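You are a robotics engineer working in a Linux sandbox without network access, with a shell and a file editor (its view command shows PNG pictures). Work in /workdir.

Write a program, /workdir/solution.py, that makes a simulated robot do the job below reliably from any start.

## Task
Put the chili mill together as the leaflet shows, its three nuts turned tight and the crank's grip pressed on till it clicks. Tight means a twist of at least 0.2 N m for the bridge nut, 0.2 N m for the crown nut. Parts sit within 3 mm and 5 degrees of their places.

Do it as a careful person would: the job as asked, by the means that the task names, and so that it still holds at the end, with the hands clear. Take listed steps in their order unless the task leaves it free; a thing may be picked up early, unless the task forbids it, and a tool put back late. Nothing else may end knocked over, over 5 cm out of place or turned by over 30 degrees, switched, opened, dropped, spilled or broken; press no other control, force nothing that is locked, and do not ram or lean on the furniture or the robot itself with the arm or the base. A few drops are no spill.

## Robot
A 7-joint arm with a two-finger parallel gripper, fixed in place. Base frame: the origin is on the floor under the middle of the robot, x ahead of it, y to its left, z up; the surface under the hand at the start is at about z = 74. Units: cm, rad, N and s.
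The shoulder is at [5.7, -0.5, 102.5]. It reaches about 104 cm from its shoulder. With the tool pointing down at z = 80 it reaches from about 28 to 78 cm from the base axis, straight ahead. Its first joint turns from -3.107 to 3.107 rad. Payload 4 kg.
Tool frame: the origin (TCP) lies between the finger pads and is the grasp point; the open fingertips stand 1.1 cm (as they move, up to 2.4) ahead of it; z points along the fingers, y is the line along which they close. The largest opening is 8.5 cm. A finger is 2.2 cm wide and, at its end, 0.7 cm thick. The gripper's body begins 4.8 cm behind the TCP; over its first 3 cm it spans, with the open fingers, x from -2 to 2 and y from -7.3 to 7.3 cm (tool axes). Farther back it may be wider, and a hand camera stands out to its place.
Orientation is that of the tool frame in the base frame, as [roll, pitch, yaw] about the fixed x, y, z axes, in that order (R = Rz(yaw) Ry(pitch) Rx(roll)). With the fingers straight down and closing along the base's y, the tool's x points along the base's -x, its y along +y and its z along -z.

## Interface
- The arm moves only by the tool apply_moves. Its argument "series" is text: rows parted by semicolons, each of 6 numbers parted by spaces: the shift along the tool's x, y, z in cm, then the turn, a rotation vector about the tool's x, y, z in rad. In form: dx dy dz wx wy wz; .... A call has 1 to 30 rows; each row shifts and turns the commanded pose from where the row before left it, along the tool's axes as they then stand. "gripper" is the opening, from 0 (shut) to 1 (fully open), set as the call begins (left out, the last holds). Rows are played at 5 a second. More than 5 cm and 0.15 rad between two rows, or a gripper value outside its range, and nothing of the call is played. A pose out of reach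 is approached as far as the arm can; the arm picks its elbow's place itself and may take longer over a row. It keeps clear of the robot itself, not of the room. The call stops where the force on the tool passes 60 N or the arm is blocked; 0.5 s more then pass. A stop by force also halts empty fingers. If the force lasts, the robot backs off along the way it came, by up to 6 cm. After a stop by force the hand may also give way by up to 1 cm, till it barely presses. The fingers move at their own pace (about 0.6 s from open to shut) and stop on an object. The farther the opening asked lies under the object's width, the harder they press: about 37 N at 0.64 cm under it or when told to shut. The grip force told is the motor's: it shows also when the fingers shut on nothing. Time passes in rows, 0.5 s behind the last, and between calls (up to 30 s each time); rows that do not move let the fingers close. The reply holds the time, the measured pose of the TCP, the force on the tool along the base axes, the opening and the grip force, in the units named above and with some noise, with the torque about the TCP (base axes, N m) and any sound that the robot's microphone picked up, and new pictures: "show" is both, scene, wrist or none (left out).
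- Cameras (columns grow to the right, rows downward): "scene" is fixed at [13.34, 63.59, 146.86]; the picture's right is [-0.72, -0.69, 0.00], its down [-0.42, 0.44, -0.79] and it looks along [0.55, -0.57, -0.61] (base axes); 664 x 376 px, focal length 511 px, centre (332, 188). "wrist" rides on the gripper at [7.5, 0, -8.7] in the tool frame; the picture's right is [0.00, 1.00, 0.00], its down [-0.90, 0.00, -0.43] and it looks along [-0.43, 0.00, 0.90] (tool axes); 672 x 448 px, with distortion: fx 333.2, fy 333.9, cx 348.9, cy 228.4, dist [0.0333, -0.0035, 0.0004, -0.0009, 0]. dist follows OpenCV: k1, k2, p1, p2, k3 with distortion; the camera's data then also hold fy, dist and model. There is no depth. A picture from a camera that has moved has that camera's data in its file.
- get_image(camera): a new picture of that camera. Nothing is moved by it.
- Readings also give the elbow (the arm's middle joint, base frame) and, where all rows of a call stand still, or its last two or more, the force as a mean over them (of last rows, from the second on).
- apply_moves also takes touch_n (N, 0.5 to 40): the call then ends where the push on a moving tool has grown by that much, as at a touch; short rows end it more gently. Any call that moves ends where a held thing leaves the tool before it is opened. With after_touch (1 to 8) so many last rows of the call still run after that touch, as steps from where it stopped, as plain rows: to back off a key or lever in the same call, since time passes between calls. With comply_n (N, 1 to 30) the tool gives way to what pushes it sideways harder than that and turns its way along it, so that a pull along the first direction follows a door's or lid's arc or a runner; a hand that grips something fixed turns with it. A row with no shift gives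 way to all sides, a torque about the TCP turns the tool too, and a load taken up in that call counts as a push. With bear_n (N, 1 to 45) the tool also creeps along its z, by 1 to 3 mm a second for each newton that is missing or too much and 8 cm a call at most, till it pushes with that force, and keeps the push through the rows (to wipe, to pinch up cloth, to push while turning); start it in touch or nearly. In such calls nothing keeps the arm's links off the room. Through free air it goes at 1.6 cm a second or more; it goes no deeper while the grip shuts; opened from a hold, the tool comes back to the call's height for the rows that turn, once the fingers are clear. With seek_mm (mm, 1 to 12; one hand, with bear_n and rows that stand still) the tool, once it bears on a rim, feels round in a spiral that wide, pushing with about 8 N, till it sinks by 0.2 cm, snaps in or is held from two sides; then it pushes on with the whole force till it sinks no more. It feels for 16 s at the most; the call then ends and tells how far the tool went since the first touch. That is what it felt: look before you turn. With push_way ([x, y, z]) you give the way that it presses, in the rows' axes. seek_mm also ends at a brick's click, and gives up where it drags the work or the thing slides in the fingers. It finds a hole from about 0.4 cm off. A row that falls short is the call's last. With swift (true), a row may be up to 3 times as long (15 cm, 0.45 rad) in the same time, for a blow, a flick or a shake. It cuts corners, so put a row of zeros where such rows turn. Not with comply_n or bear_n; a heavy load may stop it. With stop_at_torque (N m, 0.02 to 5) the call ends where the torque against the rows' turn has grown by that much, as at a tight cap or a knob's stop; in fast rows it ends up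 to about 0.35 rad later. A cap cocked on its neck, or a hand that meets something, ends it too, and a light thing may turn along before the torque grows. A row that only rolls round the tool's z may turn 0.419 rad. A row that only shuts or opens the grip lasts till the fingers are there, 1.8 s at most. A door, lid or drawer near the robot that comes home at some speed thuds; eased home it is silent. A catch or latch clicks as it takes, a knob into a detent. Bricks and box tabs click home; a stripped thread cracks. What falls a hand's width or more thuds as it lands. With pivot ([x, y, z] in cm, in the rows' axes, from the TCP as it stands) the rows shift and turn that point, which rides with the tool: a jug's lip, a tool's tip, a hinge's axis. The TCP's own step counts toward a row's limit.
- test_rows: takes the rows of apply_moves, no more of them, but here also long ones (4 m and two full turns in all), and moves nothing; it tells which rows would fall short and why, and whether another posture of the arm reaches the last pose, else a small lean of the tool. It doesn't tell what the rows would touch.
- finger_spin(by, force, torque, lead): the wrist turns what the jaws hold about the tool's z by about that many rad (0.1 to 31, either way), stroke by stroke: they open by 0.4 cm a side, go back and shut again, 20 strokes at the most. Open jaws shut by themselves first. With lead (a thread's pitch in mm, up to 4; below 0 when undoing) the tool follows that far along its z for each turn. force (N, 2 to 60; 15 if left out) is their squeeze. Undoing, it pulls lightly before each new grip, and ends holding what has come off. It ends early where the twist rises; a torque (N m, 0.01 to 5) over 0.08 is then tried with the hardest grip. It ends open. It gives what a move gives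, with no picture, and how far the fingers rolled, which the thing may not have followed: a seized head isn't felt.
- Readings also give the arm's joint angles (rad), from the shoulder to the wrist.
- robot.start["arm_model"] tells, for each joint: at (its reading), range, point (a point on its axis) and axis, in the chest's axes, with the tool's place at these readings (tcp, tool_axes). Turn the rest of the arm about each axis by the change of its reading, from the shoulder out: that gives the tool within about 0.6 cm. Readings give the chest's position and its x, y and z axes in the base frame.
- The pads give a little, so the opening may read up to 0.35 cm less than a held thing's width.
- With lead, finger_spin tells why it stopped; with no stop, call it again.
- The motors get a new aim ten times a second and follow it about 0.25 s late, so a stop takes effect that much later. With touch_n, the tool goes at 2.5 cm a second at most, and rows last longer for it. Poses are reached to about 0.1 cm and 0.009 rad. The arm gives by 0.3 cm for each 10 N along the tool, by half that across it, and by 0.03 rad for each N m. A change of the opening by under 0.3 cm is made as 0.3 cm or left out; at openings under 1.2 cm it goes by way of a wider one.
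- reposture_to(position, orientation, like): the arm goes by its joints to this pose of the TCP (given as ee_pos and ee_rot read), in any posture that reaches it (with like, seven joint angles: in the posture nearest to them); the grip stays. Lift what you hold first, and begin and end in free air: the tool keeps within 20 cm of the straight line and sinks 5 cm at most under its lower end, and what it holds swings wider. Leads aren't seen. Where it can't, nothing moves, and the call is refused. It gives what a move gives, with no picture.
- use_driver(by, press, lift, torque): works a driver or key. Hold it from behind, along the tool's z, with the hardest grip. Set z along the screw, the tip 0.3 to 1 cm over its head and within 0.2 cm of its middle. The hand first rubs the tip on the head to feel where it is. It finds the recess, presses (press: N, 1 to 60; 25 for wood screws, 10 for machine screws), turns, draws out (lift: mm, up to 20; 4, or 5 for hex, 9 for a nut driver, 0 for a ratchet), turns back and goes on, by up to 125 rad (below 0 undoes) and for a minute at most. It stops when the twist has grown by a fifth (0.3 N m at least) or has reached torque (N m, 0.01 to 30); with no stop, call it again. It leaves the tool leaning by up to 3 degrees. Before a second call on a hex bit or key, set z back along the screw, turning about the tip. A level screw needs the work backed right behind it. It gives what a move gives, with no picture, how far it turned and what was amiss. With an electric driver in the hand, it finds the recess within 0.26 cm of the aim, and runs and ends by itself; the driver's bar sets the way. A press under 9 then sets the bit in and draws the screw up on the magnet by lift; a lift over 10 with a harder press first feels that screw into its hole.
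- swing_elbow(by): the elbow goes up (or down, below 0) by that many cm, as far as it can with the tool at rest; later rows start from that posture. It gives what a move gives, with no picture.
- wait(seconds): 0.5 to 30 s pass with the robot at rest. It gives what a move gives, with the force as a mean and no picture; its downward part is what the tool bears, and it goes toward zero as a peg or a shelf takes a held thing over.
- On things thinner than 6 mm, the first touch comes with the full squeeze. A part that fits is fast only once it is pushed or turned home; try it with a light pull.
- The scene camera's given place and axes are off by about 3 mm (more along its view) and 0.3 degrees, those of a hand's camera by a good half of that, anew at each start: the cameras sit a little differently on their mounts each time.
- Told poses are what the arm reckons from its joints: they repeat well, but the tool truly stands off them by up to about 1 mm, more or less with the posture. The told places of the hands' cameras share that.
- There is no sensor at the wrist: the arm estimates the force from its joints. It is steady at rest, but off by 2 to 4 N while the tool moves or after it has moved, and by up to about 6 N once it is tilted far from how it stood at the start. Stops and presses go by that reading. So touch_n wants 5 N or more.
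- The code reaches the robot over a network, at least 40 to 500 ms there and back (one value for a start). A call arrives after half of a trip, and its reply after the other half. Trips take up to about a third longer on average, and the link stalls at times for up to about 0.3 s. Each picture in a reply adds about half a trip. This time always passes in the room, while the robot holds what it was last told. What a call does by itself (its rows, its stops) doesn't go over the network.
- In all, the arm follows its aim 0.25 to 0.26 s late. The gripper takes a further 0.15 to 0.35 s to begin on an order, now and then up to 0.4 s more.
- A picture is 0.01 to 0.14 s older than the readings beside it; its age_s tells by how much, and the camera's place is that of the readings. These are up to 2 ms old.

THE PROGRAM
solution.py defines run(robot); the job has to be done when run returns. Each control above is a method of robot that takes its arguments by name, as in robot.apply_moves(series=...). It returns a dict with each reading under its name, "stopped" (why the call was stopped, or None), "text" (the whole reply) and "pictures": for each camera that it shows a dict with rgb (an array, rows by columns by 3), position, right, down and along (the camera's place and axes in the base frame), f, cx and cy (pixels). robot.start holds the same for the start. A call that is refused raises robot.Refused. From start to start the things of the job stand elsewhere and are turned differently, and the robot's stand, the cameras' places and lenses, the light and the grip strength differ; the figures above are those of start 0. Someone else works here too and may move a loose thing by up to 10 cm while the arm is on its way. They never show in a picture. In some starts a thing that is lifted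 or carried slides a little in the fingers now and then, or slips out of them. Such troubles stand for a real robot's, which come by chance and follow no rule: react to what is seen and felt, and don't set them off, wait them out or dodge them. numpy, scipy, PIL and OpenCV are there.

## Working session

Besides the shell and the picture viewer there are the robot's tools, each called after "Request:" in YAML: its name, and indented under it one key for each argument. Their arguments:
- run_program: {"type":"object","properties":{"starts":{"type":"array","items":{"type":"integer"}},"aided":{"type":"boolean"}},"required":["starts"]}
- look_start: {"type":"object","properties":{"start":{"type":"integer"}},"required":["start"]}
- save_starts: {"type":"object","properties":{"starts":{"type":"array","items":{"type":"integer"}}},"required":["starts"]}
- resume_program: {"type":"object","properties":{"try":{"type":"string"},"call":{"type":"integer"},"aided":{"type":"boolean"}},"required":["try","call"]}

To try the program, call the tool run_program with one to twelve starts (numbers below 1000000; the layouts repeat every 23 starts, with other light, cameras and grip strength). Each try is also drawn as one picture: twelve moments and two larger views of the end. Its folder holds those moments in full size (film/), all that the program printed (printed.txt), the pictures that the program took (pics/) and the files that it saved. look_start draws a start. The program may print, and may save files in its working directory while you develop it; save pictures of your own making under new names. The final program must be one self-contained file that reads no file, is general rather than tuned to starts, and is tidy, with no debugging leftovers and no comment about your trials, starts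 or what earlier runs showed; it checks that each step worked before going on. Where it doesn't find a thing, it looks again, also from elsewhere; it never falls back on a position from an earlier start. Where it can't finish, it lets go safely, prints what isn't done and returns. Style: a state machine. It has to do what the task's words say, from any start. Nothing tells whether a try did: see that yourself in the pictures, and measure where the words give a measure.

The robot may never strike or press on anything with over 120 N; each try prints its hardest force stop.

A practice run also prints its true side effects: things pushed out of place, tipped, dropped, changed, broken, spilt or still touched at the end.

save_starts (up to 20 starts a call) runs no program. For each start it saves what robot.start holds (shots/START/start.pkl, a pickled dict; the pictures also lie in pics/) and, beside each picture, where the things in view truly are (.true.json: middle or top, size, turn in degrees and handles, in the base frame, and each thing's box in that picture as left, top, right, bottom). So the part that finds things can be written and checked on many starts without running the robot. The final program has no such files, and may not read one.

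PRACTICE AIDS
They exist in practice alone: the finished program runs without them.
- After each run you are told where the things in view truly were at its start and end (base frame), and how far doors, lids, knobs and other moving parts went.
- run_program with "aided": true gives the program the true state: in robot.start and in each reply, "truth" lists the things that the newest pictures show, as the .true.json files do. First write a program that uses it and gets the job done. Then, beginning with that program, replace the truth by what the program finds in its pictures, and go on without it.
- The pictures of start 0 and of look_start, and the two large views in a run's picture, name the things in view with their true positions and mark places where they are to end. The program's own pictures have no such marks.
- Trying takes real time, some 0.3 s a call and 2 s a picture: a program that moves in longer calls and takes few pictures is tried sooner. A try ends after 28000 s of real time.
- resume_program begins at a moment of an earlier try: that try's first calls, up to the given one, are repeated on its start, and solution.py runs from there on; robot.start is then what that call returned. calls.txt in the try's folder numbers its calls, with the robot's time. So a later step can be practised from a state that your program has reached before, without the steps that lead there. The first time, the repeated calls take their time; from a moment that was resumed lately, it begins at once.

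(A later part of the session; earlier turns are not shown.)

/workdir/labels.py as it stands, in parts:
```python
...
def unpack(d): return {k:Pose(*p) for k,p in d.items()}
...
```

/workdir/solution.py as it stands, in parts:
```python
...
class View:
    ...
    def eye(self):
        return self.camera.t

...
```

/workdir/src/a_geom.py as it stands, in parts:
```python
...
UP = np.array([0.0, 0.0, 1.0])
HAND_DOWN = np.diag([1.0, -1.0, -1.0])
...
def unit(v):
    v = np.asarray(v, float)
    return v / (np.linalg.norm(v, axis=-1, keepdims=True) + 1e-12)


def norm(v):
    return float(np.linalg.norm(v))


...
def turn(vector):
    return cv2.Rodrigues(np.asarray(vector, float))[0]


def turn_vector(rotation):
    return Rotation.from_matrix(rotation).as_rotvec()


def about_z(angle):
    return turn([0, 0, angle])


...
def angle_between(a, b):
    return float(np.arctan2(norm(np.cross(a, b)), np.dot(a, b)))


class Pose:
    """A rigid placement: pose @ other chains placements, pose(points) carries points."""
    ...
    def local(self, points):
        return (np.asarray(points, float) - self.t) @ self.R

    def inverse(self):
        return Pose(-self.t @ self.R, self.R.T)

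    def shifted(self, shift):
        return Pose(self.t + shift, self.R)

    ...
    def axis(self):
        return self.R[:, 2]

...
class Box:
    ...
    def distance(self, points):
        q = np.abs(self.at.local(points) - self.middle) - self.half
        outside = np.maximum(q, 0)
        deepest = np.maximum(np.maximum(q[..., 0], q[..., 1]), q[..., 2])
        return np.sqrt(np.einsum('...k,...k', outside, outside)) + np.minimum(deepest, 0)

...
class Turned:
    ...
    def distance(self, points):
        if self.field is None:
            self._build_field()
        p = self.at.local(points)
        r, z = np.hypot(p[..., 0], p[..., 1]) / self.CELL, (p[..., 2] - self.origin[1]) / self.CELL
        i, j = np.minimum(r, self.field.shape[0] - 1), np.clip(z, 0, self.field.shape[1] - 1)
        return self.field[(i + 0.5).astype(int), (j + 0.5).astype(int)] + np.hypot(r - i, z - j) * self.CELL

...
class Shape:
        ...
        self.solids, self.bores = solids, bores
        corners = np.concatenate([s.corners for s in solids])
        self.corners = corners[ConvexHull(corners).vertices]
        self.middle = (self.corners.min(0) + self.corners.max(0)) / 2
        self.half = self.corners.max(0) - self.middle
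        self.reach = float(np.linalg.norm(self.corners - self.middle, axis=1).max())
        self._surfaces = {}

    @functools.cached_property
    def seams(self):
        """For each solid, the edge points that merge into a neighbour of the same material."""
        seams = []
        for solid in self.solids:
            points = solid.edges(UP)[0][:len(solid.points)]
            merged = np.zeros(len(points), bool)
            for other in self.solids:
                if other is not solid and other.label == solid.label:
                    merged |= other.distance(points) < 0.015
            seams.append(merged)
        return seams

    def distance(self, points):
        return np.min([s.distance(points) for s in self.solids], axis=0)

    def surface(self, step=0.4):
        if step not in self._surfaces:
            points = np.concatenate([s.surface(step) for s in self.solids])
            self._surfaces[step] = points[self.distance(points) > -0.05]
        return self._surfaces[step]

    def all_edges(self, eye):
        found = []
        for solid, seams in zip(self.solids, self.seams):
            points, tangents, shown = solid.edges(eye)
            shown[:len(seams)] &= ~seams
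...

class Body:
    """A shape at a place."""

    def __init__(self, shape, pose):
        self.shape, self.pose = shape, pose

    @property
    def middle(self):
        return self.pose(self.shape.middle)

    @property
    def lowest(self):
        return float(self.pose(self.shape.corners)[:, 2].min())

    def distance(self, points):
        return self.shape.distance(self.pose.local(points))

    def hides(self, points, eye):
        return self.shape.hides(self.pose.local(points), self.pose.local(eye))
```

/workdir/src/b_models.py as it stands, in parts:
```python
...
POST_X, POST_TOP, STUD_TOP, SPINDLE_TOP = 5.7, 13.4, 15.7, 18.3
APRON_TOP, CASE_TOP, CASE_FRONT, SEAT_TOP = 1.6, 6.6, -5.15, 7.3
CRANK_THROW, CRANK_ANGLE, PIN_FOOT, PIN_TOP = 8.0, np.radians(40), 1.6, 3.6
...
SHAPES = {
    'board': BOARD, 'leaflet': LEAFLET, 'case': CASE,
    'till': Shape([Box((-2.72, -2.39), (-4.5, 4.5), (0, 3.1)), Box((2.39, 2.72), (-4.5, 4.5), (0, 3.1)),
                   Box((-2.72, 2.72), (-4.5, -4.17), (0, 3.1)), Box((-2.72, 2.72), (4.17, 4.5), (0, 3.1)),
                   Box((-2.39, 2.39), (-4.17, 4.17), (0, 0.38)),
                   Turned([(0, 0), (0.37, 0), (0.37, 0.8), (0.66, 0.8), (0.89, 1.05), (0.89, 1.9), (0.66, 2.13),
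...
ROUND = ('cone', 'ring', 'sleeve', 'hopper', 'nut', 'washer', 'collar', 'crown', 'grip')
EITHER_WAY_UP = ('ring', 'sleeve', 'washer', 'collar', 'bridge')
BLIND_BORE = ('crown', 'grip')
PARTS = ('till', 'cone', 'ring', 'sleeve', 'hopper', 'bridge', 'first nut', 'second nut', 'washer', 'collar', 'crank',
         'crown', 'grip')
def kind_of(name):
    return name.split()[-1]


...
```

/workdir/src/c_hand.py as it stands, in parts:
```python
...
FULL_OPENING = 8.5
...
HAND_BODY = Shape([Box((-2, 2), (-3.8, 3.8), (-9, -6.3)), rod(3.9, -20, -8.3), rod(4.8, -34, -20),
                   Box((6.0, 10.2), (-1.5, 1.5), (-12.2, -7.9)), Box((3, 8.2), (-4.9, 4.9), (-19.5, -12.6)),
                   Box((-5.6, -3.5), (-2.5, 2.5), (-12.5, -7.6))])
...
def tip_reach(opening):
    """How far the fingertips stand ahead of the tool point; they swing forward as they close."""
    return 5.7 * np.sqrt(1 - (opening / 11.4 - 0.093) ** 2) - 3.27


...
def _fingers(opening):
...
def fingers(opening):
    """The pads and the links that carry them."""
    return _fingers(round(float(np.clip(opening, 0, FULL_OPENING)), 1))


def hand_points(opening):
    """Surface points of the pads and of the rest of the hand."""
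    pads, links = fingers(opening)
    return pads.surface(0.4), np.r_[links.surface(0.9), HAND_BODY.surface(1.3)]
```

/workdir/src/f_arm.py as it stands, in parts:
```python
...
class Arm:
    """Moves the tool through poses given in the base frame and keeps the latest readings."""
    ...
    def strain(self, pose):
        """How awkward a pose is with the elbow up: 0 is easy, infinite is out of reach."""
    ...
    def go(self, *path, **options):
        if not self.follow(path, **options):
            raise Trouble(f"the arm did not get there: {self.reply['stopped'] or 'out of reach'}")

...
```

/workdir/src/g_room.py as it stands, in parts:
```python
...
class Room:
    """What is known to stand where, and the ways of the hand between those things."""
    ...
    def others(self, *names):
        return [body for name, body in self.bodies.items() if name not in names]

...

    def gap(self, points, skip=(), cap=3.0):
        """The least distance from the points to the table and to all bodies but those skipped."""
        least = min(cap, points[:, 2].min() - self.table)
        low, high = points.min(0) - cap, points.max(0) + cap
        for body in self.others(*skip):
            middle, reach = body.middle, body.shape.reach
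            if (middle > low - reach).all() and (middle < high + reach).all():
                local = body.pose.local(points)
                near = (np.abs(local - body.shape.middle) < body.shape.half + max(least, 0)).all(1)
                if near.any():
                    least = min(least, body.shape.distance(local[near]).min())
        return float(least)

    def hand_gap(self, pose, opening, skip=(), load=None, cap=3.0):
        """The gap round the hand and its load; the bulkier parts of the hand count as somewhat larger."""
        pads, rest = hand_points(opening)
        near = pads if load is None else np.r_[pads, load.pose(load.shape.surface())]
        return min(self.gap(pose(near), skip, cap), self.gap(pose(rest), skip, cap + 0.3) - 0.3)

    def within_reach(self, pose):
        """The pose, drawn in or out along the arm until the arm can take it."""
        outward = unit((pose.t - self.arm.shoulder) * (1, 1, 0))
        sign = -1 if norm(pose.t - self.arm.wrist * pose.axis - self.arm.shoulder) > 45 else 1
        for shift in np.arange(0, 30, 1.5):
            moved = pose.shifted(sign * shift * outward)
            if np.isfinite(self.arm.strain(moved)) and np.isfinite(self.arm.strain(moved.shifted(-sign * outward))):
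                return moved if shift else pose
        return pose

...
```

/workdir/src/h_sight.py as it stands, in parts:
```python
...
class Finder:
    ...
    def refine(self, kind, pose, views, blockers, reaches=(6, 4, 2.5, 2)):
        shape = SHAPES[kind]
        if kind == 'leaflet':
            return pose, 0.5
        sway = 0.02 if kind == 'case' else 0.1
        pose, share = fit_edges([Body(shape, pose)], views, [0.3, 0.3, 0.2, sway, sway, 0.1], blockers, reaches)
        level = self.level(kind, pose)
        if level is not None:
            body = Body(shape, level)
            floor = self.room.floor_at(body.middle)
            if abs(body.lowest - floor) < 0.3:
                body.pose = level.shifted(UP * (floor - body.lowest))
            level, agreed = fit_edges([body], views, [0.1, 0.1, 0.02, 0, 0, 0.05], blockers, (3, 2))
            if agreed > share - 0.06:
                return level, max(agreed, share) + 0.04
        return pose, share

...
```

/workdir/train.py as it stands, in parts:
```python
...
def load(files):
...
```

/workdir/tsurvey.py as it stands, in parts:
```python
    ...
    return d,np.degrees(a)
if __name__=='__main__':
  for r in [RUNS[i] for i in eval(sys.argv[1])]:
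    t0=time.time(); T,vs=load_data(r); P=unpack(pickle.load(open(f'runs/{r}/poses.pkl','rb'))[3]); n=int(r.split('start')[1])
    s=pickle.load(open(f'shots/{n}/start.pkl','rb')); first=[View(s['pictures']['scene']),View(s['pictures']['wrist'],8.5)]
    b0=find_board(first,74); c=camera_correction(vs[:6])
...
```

```bash
cd /workdir; cat > src/i_plan.py <<'EOF'


# ---------------------------------------------------------------- ways to hold the parts, and where they belong

class Hold:
    """A place for the pads on a part: the stretch they may touch (x and z ranges about the anchor), and its width."""

    def __init__(self, anchor, width, x, z, yaw=0.0, cost=0.0, spins=False, firm=True):
        self.frame = Pose(anchor, about_z(yaw) @ HAND_DOWN)
        self.width, self.cost, self.spins, self.firm = width, cost, spins, firm
        self.stretch = self.frame([(a, 0, -b) for a in np.linspace(*x, 7) for b in np.linspace(*z, 25)])


def round_hold(radius, low, high, *anchors):
    return [Hold((0, 0, z), 2 * radius, (0, 0), (low - z, high - z), cost=0.2 * k) for k, z in enumerate(anchors)]


HOLDS = {
    'till': [Hold((0, y, 2.2), 5.44, (-1.2, 1.2), (-2.0, 0.8), np.pi / 2, cost) for y, cost in ((-2.2, 0), (-0.4, 0.5))]
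    + [Hold((0, 2.2, 2.2), 5.44, (-1.2, 1.2), (-2.0, 0.8), np.pi / 2, 1.0, firm=False)],
    'cone': round_hold(0.95, 2.0, 3.2, 2.7),
    'ring': round_hold(2.6, 0, 2.0, 1.5, 1.0),
    'sleeve': round_hold(0.79, 0, 3.5, 2.5),
    'hopper': [Hold((0, 4.585, 5.3), 0.36, (0, 0), (-0.7, 0.5))],
    'bridge': [Hold((x, 0, 0.4), 2.2, (-1.1, 1.1), (-0.4, 0.4), cost=0.3 * abs(x)) for x in (0, -2.2, 2.2)],
    'nut': round_hold(1.33, 0.4, 1.5, 0.95),
    'washer': round_hold(1.09, 0, 0.5, 0.25),
    'collar': round_hold(1.87, 0, 1.0, 0.5),
    'crank': [Hold((x, 0, 1.3), 1.36, (-1.1, 1.1), (-0.27, 0.3), cost=c) for x, c in ((2.7, 0), (4.0, 0.4), (5.6, 1.2))]
    + [Hold((0, 0, 0.8), 2.12, (0, 0), (-0.8, 0.8), yaw, 1.0, firm=False) for yaw in (-0.6, 0, 0.6)],
    'crown': round_hold(1.29, 0.27, 1.5, 0.9),
    'grip': round_hold(1.39, 0.25, 3.4, 2.4, 1.9),
    'case': [Hold((0, 0, SPINDLE_TOP - 2), 0.8, (0, 0), (-3, 2))],
}


class Grasp:
    """The tool's pose in a part's frame."""

    def __init__(self, hold, pose, pitch, cost):
        self.hold, self.pose, self.pitch, self.cost = hold, pose, pitch, cost


@functools.lru_cache(None)
def grasps(kind):
    """All grasps of a part in which only the pads touch it, the best first."""
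    found = []
    pitches = np.radians([0] + [s * a for a in (8, 16, 24, 32, 40, 48, 56, 70, 90, 110, 125, 135, 145) for s in (1, -1)])
    for hold, pitch, flip in itertools.product(HOLDS[kind], pitches, (0, np.pi)):
        if flip and kind in ROUND and kind != 'hopper':
            continue
        tip, (pads, rest) = tip_reach(hold.width), hand_points(hold.width + 0.15)
        for depth in (1.2, 0.9, 0.7, 0.5, 0.35, 0.15, 0.0, -0.15):
            pose = hold.frame @ Pose(R=about_z(flip) @ turn([0, pitch, 0])) @ Pose(UP * (depth - tip))
            stretch = pose.local(hold.stretch)
            covered = stretch[(np.abs(stretch[:, 0]) < 1.1) & (stretch[:, 2] < tip)]
            span = norm(np.ptp(covered, axis=0)) if len(covered) else 0
            if span < 0.38 or depth < 0.3 < span - 1.7 and abs(pitch) < 0.6:
                continue
            if SHAPES[kind].distance(pose(pads)).min() > -0.05 and SHAPES[kind].distance(pose(rest)).min() > 0.25:
                cost = hold.cost + 0.9 * abs(pitch) + 1.2 * max(0, 1.1 - span) + 0.4 * abs(depth - 0.7)
                found.append(Grasp(hold, pose, pitch, cost))
    return sorted(found, key=lambda grasp: grasp.cost)


class Seat:
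    """Where a part goes: its poses there, the way in, how long that way is, and how early the hand may let go."""

    def __init__(self, pose, entry, way=-UP, early=0.0, screwed=False, turns=1):
        self.pose, self.entry, self.way, self.early = pose, entry, np.array(way, float), early
        self.screwed, self.turns = screwed, turns

    def at(self, frame):
        return Seat(frame @ self.pose, self.entry, frame.R @ self.way, self.early, self.screwed, self.turns)

    @property
    def poses(self):
        return [self.pose @ Pose(R=about_z(2 * np.pi * k / self.turns)) for k in range(self.turns)]


def on_spindle(height, turns=24, yaw=0.0, **options):
    return Seat(Pose(UP * height, about_z(yaw)), SPINDLE_TOP - height, turns=turns, **options)


PIN = about_z(CRANK_ANGLE)[:, 0] * CRANK_THROW
SEATS = {
    'till': Seat(Pose((0, CASE_FRONT + 4.5, APRON_TOP)), 9.2, way=(0, 1, 0), early=6.0),
    'cone': on_spindle(CASE_TOP, early=2.0),
    'ring': on_spindle(CASE_TOP, early=2.5),
    'sleeve': on_spindle(9.8, early=1.0),
    'hopper': on_spindle(SEAT_TOP, early=0.4),
    'bridge': on_spindle(POST_TOP, turns=2),
    'first nut': Seat(Pose((-POST_X, 0, 14.2)), STUD_TOP - 14.2, screwed=True, turns=24),
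    'second nut': Seat(Pose((POST_X, 0, 14.2)), STUD_TOP - 14.2, screwed=True, turns=24),
    'washer': on_spindle(14.2, early=0.3),
    'collar': on_spindle(14.7),
    'crank': on_spindle(15.7, turns=1, yaw=CRANK_ANGLE),
    'crown': on_spindle(17.3, screwed=True),
    'grip': Seat(Pose(PIN + UP * 17.3), PIN_TOP - PIN_FOOT, early=0.5, turns=24),
}
HOVER = 2.6
BACK_OFF = 3.5


class Pick:
    """A grasp with the tool pose and the opening to take it with."""

    def __init__(self, grasp, tool, opening, cost):
        self.grasp, self.tool, self.opening, self.cost = grasp, tool, opening, cost


class Put:
    """The pose of a part in its seat, how far before it the hand lets go, and how far before it the way begins."""

    def __init__(self, pose, early, start, cost):
        self.pose, self.early, self.start, self.cost = pose, early, start, cost


class Planner:
    """Chooses grasps and tool poses that the arm can reach and that keep the hand off everything else."""

    def __init__(self, room):
        self.room, self.arm = room, room.arm

    def effort(self, *poses):
        return max(self.arm.strain(pose) for pose in poses) + 0.6 * angle_between(poses[0].axis, -UP) ** 2

    def alike(self, name):
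        """The poses that a loose part may be taken to have, each with the skew the fingers would turn it by."""
        kind, pose = kind_of(name), self.room.bodies[name].pose
        middle = Pose(SHAPES[kind].middle)
        if kind in ROUND:
            level = np.cross(UP, pose.axis if abs(pose.axis[2]) < 0.995 else pose.t - self.arm.shoulder)
            y = unit(level - pose.axis * (level @ pose.axis))
            pose = Pose(pose.t, np.c_[np.cross(y, pose.axis), y, pose.axis])
        poses = [pose]
        if kind in EITHER_WAY_UP:
            poses = [p for p in (pose, pose @ middle @ Pose(R=HAND_DOWN) @ middle.inverse()) if p.axis[2] > -0.5]
        if kind in ROUND:
            return [(p @ Pose(R=about_z(angle)), np.eye(3)) for p in poses for angle in np.radians(np.arange(0, 360, 15))]
        skews = [np.zeros(3)] + [s * np.array(v) for s in (1, -1) for v in ((0, 0, 0.15), (0, 0, 0.3), (0.1, 0, 0))]
        return [(p, turn(skew)) for p in poses for skew in (skews if kind != 'case' else skews[:1])]

    def pick(self, name, grasp, limit=np.inf, ignore=()):
        """The best way to take the part with that grasp, if there is one that costs less than the limit."""
        options, hold, best = [], grasp.hold, None
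        for pose, skew in self.alike(name):
            tool = pose @ Pose(hold.frame.t, skew) @ Pose(-hold.frame.t) @ grasp.pose
            if tool.axis[2] < -0.4:
                options.append((self.effort(tool, tool.shifted(-BACK_OFF * tool.axis), tool.shifted(3 * UP))
                                + 8 * norm(turn_vector(skew)) + 1.5 * abs(tool.R[2, 1]), tool))
        skip = (name, *ignore)
        for cost, tool in sorted(options, key=lambda option: option[0]):
            if cost >= limit:
                break
            if self.room.hand_gap(tool, hold.width, skip, cap=0.5) < 0.09:
                continue
            for spare, extra in ((2.0, 0), (1.0, 0.5)):
                opening = min(FULL_OPENING, hold.width + spare)
                gaps = [self.room.hand_gap(tool.shifted(shift), opening, skip, cap=0.8)
                        for shift in (0 * UP, 0.6 * UP, -1.8 * tool.axis, -BACK_OFF * tool.axis)]
                total = cost + extra + 2 * (0.7 - min(0.7, *gaps[1:]))
                if min(gaps) > 0.09 and total < limit:
                    best, limit = Pick(grasp, tool, opening, total), total
        return best

    def put(self, name, held, width, seat, limit=np.inf, ignore=()):
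        """The best way to bring a part to its seat; held is the tool's pose in the part's frame."""
        options, best = [], None
        skip, opening = (name, *ignore), width + 0.8
        for pose in seat.poses:
            tool = pose @ held
            for hover, extra in ((HOVER, 0), (1.2, 0.4)) if seat.way[2] < -0.5 else ((0.5, 0),):
                start = tool.shifted(-seat.way * (seat.entry + hover))
                cost = self.effort(tool.shifted(-seat.way * seat.early), start, start.shifted(0.3 * UP)) + extra
                if np.isfinite(cost):
                    options.append((cost, pose, seat.entry + hover))
                    break
        for cost, pose, start in sorted(options, key=lambda option: option[0]):
            if cost >= limit:
                break
            tool = pose @ held

            def gap(before, rise=0.0):
                there = tool.shifted(-seat.way * before + UP * rise)
                return min(self.room.hand_gap(there, width, skip, cap=0.8), self.room.hand_gap(there, opening, skip, cap=0.8))

            early = next((e for e in np.linspace(0, seat.early, 1 + int(3.5 * min(seat.early, 3))) if gap(e) > 0.09), None)
            if early is None:
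                continue
            cost += early * (0.7 if seat.way[2] < -0.5 else 0.05)
            if cost < limit:
                least = min([gap(early, 0.5)] + [gap(e, 0.3) for e in np.linspace(start, early, int(start / 1.5) + 1, False)])
                cost += 2 * (0.55 - min(0.55, least))
                if least > 0.15 and cost < limit:
                    best, limit = Put(pose, early, start, cost), cost
        return best

    def transfer(self, name, seats, allowed, ignore=()):
        """The best pick after which the part can be put in one of the seats, and that seat; or None."""
        best, limit = None, 9.0
        for grasp in filter(allowed, grasps(kind_of(name))):
            if grasp.cost + 0.15 >= limit:
                break
            pick = self.pick(name, grasp, limit - grasp.cost, ignore)
            for seat in seats if pick else ():
                put = self.put(name, grasp.pose, grasp.hold.width, seat, limit - grasp.cost - pick.cost, ignore)
                if put:
                    best, limit = (pick, seat), grasp.cost + pick.cost + put.cost
        return best

    def mounting(self, name, ignore=()):
        seat = SEATS[name].at(self.room.bodies['case'].pose)
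        return self.transfer(name, [seat], lambda g: g.hold.firm and abs(g.pitch) < (0.01 if seat.screwed else 1.6), ignore)
EOF
cat > tplan.py <<'EOF'
from tsurvey import *
class FakeRobot:
    def __init__(s,n): s.start=pickle.load(open(f'shots/{n}/start.pkl','rb')); s.start.setdefault('text','')
def world(n):
    r=RUNS[n]; P=unpack(pickle.load(open(f'runs/{r}/poses.pkl','rb'))[0]); arm=Arm(FakeRobot(n)); room=Room(arm)
    for k,p in P.items(): room.bodies[{'nutA':'first nut','nutB':'second nut'}.get(k,k)]=Body(SHAPES[kind(k)],p)
    return room
if __name__=='__main__':
  for n in eval(sys.argv[1]):
    room=world(n); pl=Planner(room); out=[]; t0=time.time()
    for name in PARTS:
        t=time.time(); res=pl.mounting(name)
        if res is None: out.append(f'**{name} NONE')
        else:
            pick,seat=res; put=pl.put(name,pick.grasp.pose,pick.grasp.hold.width,seat); c=pick.cost+put.cost+pick.grasp.cost
            if len(sys.argv)>2 or c>2.5: out.append(f'{name} p{np.degrees(pick.grasp.pitch):.0f} c{pick.grasp.cost:.1f}+{pick.cost:.1f}+{put.cost:.1f} e{put.early:.1f}'+(f' t{time.time()-t:.0f}' if time.time()-t>3 else ''))
        room.bodies[name].pose=room.bodies['case'].pose@SEATS[name].pose
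    print(n,f'{time.time()-t0:.0f}s','; '.join(out),flush=True)
EOF
export OPENBLAS_NUM_THREADS=1; time python tplan.py "[0,1]" v
```

```text
0 66s till p16 c0.4+0.2+0.5 e5.4 t4; cone p24 c0.4+0.1+0.4 e0.0 t8; ring p24 c0.4+0.1+1.6 e1.2 t40; sleeve p0 c0.0+0.0+0.5 e0.0 t4; hopper p16 c1.0+0.1+1.1 e0.4 t4; bridge p16 c0.3+0.6+0.2 e0.0; first nut p0 c0.0+0.0+0.0 e0.0; second nut p0 c0.0+0.0+0.0 e0.0; washer p0 c0.9+0.0+0.2 e0.3; collar p0 c0.5+0.0+0.0 e0.0; crank p0 c0.0+0.0+0.2 e0.0; crown p0 c0.0+0.0+0.0 e0.0; grip p40 c0.6+2.8+0.4 e0.0
1 62s till p16 c0.4+0.9+0.5 e5.4 t4; cone p32 c0.5+0.0+0.4 e0.0; ring p24 c0.4+0.1+1.6 e1.2 t42; sleeve p0 c0.0+0.0+0.5 e0.0 t5; hopper p0 c1.1+0.0+1.1 e0.4 t6; bridge p0 c0.1+0.0+0.0 e0.0; first nut p0 c0.0+0.0+0.0 e0.0; second nut p0 c0.0+0.0+0.0 e0.0; washer p0 c0.9+0.0+0.2 e0.3; collar p-16 c0.7+0.3+0.1 e0.0; crank p0 c0.0+0.1+0.0 e0.0; crown p0 c0.0+0.0+0.0 e0.0; grip p48 c0.8+0.7+0.7 e0.0
real	2m8.943s
user	2m7.706s
sys	0m0.124s
```

```bash
cd /workdir; python - <<'EOF'
s=open('src/a_geom.py').read()
s=s.replace('''    def surface(self, step=0.4):
''','''    @functools.cached_property
    def rough_field(self):
        """A coarse grid of distances round the shape: its corner, its cell and the values."""
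        cell = max(0.2, self.reach / 40)
        low = self.middle - self.half - 3.2
        grid = np.stack(np.meshgrid(*[np.arange(0, 2 * h + 6.4 + cell, cell) for h in self.half], indexing='ij'), -1)
        return low, cell, self.distance(grid + low)

    def least_distance(self, points, cap):
        """The least distance from the points to the shape, or cap if that is less."""
        low, cell, field = self.rough_field
        index = ((points - low) / cell + 0.5).astype(int).T
        inside = np.flatnonzero(((index > 0) & (index < np.array(field.shape)[:, None])).all(0))
        rough = field[tuple(index[:, inside])]
        near = inside[rough < min(cap, rough.min(initial=cap) + cell) + cell]
        return min(cap, self.distance(points[near]).min()) if len(near) else cap

    def surface(self, step=0.4):
''',1)
open('src/a_geom.py','w').write(s)
s=open('src/c_hand.py').read()
a=s.index('def hand_points')
s=s[:a]+'''@functools.lru_cache(None)
def hand_points(opening):
    """Surface points of the pads and of the rest of the hand."""
    pads, links = fingers(opening)
    return pads.surface(0.4), np.r_[links.surface(0.9), HAND_BODY.surface(1.3)]
'''
s=s.replace("return _fingers(round(float(np.clip(opening, 0, FULL_OPENING)), 1))","return _fingers(round(float(np.clip(opening, 0, FULL_OPENING)), 1))")
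open('src/c_hand.py','w').write(s)
s=open('src/g_room.py').read()
a=s.index('    def gap(self'); b=s.index('    def within_reach')
s=s[:a]+'''    def gap(self, points, pose, skip=(), cap=3.0):
        """The least distance from the points, carried by the pose, to the table and to all bodies but those skipped."""
        heights = points @ pose.R[2] + pose.t[2]
        least = min(cap, heights.min() - self.table)
        low, high = points.min(0), points.max(0)
        for body in self.others(*skip):
            middle = pose.local(body.middle)
            if least > 0 and norm(middle - np.clip(middle, low, high)) < body.shape.reach + least:
                under = np.flatnonzero(heights < body.highest + least)
                least = body.shape.least_distance((body.pose.inverse() @ pose)(points[under]), least)
        return float(least)

    def hand_gap(self, pose, opening, skip=(), load=None, cap=3.0):
        """The gap round the hand and its load; the bulkier parts of the hand count as somewhat larger."""
        pads, rest = hand_points(round(opening, 1))
        least = self.gap(pads, pose, skip, cap)
        if load is not None:
            least = self.gap(load.shape.surface(), pose @ load.pose, skip, least)
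        return least if least < 0 else self.gap(rest, pose, skip, least + 0.3) - 0.3

'''+s[b:]
open('src/g_room.py','w').write(s)
s=open('src/a_geom.py').read()
a=s.index('class Body:')
s=s[:a]+'''class Body:
    """A shape at a place."""

    def __init__(self, shape, pose):
        self.shape, self.pose = shape, pose
        self.middle = pose(shape.middle)
        heights = shape.corners @ pose.R[2] + pose.t[2]
        self.lowest, self.highest = float(heights.min()), float(heights.max())

    def hides(self, points, eye):
        return self.shape.hides(self.pose.local(points), self.pose.local(eye))
'''
open('src/a_geom.py','w').write(s)
s=open('src/h_sight.py').read()
s=s.replace("                body.pose = level.shifted(UP * (floor - body.lowest))","                body = Body(shape, level.shifted(UP * (floor - body.lowest)))")
open('src/h_sight.py','w').write(s)
s=open('src/i_plan.py').read()
a=s.index('            tool = pose @ held\n\n            def gap'); b=s.index('    def transfer')
s=s[:a]+'''            tool = pose @ held

            def gap(before, rise=0.0):
                there = tool.shifted(-seat.way * before + UP * rise)
                least = self.room.hand_gap(there, opening, skip, cap=0.6)
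                return least if least < 0.09 else self.room.hand_gap(there, width, skip, cap=least)

            price = 0.7 if seat.way[2] < -0.5 else 0.05
            stops = [e for e in np.linspace(0, seat.early, 1 + int(3.5 * min(seat.early, 3))) if cost + price * e < limit]
            if gap(stops[-1]) < 0.09:
                continue
            early = next(e for e in stops if gap(e) >= 0.09)
            least = min([gap(early, 0.5)] + [gap(e, 0.3) for e in np.linspace(start, early, int(start / 1.5) + 1, False)])
            cost += price * early + 2 * (0.5 - min(0.5, least))
            if least > 0.15 and cost < limit:
                best, limit = Put(pose, early, start, cost), cost - 0.05
        return best

'''+s[b:]
s=s.replace("best, limit = Pick(grasp, tool, opening, total), total","best, limit = Pick(grasp, tool, opening, total), total - 0.05")
s=s.replace("            for spare, extra in ((2.0, 0), (1.0, 0.5)):\n","            for spare, extra in ((2.0, 0), (1.0, 0.5)):\n                if cost + extra >= limit:\n                    break\n")
s=s.replace("cap=0.5) < 0.09","cap=0.1) < 0.09")
open('src/i_plan.py','w').write(s)
s=open('tplan.py').read().replace("room.bodies[name].pose=room.bodies['case'].pose@SEATS[name].pose","room.bodies[name]=Body(SHAPES[kind_of(name)],room.bodies['case'].pose@SEATS[name].pose)"); open('tplan.py','w').write(s)
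EOF
export OPENBLAS_NUM_THREADS=1; python -m cProfile -s tottime tplan.py "[0,1]" v | head -30; tail -n 1 train2.log
```

```text
0 29s till p16 c0.4+0.2+0.4 e5.4; cone p24 c0.4+0.1+0.3 e0.0 t4; ring p24 c0.4+0.1+1.5 e1.2 t8; sleeve p0 c0.0+0.0+0.4 e0.0 t3; hopper p16 c1.0+0.1+1.0 e0.4 t3; bridge p16 c0.3+0.6+0.1 e0.0; first nut p0 c0.0+0.0+0.0 e0.0; second nut p0 c0.0+0.0+0.0 e0.0; washer p0 c0.9+0.0+0.2 e0.3; collar p0 c0.5+0.0+0.0 e0.0; crank p0 c0.0+0.0+0.2 e0.0; crown p0 c0.0+0.0+0.0 e0.0; grip p40 c0.6+2.8+0.4 e0.0 t4
1 22s till p16 c0.4+0.9+0.4 e5.4; cone p32 c0.5+0.0+0.4 e0.0; ring p24 c0.4+0.1+1.5 e1.2 t8; sleeve p0 c0.0+0.0+0.4 e0.0 t4; hopper p0 c1.1+0.0+1.0 e0.4 t3; bridge p0 c0.0+0.0+0.1 e0.0; first nut p0 c0.0+0.0+0.0 e0.0; second nut p0 c0.0+0.0+0.0 e0.0; washer p0 c0.9+0.0+0.2 e0.3; collar p-16 c0.7+0.3+0.1 e0.0; crank p0 c0.0+0.1+0.0 e0.0; crown p0 c0.0+0.0+0.0 e0.0; grip p48 c0.8+0.7+0.7 e0.0
         72297956 function calls (71987292 primitive calls) in 51.475 seconds

   Ordered by: internal time

   ncalls  tottime  percall  cumtime  percall filename:lineno(function)
   890952    4.468    0.000    4.468    0.000 {method 'reduce' of 'numpy.ufunc' objects}
   414456    4.257    0.000   13.991    0.000 numeric.py:1556(cross)
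  2486759    3.493    0.000    5.504    0.000 numeric.py:1420(normalize_axis_tuple)
  1563697    2.917    0.000    5.097    0.000 _linalg.py:2623(norm)
    55964    2.358    0.000   22.135    0.000 g_room.py:21(gap)
  1243368    2.306    0.000    8.842    0.000 numeric.py:1482(moveaxis)
  1144234    2.248    0.000    2.406    0.000 a_geom.py:68(local)
   155623    2.195    0.000    3.580    0.000 a_geom.py:175(distance)
   116649    1.945    0.000    8.409    0.000 a_geom.py:252(least_distance)
   141375    1.651    0.000    2.622    0.000 a_geom.py:115(distance)
   122823    1.500    0.000   19.483    0.000 f_arm.py:50(strain)
   444154    1.195    0.000    1.266    0.000 a_geom.py:62(__call__)
   215047    1.110    0.000    1.110    0.000 {Rodrigues}
   930303    0.909    0.000    0.909    0.000 _methods.py:98(_clip)
  1265016    0.863    0.000    4.782    0.000 a_geom.py:23(norm)
  1265017    0.718    0.000    0.718    0.000 {method 'dot' of 'numpy.ndarray' objects}
   298469    0.690    0.000    1.998    0.000 a_geom.py:18(unit)
  4973518    0.682    0.000    1.017    0.000 numeric.py:1469(<genexpr>)
   930303    0.666    0.000    2.336    0.000 fromnumeric.py:2241(clip)
8355534/8354212    0.663    0.000    0.664    0.000 {built-in method builtins.len}
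  4518785    0.575    0.000    0.575    0.000 {built-in method numpy.asarray}
   189288    0.568    0.000    7.782    0.000 a_geom.py:51(angle_between)
  1288896    0.567    0.000    0.567    0.000 {method 'astype' of 'numpy.ndarray' objects}
30000 3111 0.1383 [95, 95, 90, 88, 86, 71, 51, 88, 69, 67, 77, 66, 93, 89, 68, 79, 82, 68, 85, 90, 67]
```

```bash
cd /workdir; ls -la; wc -l src/*.py
```

```text
total 1060
drwxr-xr-x  9 agent agent   4096 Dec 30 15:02 .
drwxr-xr-x 22 root  root    4096 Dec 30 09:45 ..
-rw-r--r--  1 agent agent   3034 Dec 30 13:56 collect.py
-rw-r--r--  1 agent agent   1670 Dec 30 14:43 dev.py
-rw-r--r--  1 agent agent   1159 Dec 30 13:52 e1.py
-rw-r--r--  1 agent agent   2011 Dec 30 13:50 handeye.py
-rw-r--r--  1 agent agent    176 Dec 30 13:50 he0.npy
-rw-r--r--  1 agent agent   2228 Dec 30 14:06 he_all.pkl
-rw-r--r--  1 agent agent    208 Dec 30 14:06 he_all.py
-rw-r--r--  1 agent agent   3662 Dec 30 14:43 labels.py
-rw-r--r--  1 agent agent   4991 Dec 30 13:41 lib0.py
-rw-r--r--  1 agent agent    920 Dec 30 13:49 m1.py
-rw-r--r--  1 agent agent    485 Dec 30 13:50 m2.py
-rw-r--r--  1 agent agent   2887 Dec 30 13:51 m3.py
-rw-r--r--  1 agent agent   4179 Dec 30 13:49 measure.py
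-rw-r--r--  1 agent agent 441574 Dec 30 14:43 net1.npz
-rw-r--r--  1 agent agent 441574 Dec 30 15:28 net2.npz
-rw-r--r--  1 agent agent    662 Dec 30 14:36 pack.py
drwxr-xr-x  2 agent agent   4096 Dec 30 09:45 pics
-rw-r--r--  1 agent agent   3526 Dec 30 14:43 poses.py
-rw-r--r--  1 agent agent   2940 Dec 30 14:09 render.py
drwxr-xr-x 31 agent agent   4096 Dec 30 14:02 runs
-rw-r--r--  1 agent agent    621 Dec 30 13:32 sheet.py
drwxr-xr-x 31 agent agent   4096 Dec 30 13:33 shots
-rw-r--r--  1 agent agent    187 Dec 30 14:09 showlab.py
-rw-r--r--  1 agent agent  35318 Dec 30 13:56 solution.py
drwxr-xr-x  2 agent agent   4096 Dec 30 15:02 src
drwxr-xr-x  3 agent agent   4096 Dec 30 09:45 start0
-rw-r--r--  1 agent agent    221 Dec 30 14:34 t1.py
-rw-r--r--  1 agent agent    654 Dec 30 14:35 t2.py
-rw-r--r--  1 agent agent   1163 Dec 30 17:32 tplan.py
drwxr-xr-x  2 agent agent   4096 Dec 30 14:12 train
-rw-r--r--  1 agent agent   7843 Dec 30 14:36 train.py
-rw-r--r--  1 agent agent    792 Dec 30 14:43 train1.log
-rw-r--r--  1 agent agent   6121 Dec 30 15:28 train2.log
-rw-r--r--  1 agent agent    261 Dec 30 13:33 truth.py
-rw-r--r--  1 agent agent   1474 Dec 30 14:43 tsurvey.py
drwxr-xr-x  2 agent agent   4096 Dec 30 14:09 v
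   301 src/a_geom.py
    71 src/b_models.py
    54 src/c_hand.py
   177 src/d_camera.py
   168 src/e_fit.py
   124 src/f_arm.py
    85 src/g_room.py
   136 src/h_sight.py
   217 src/i_plan.py
   963 src/z_weights.py
  2296 total
```

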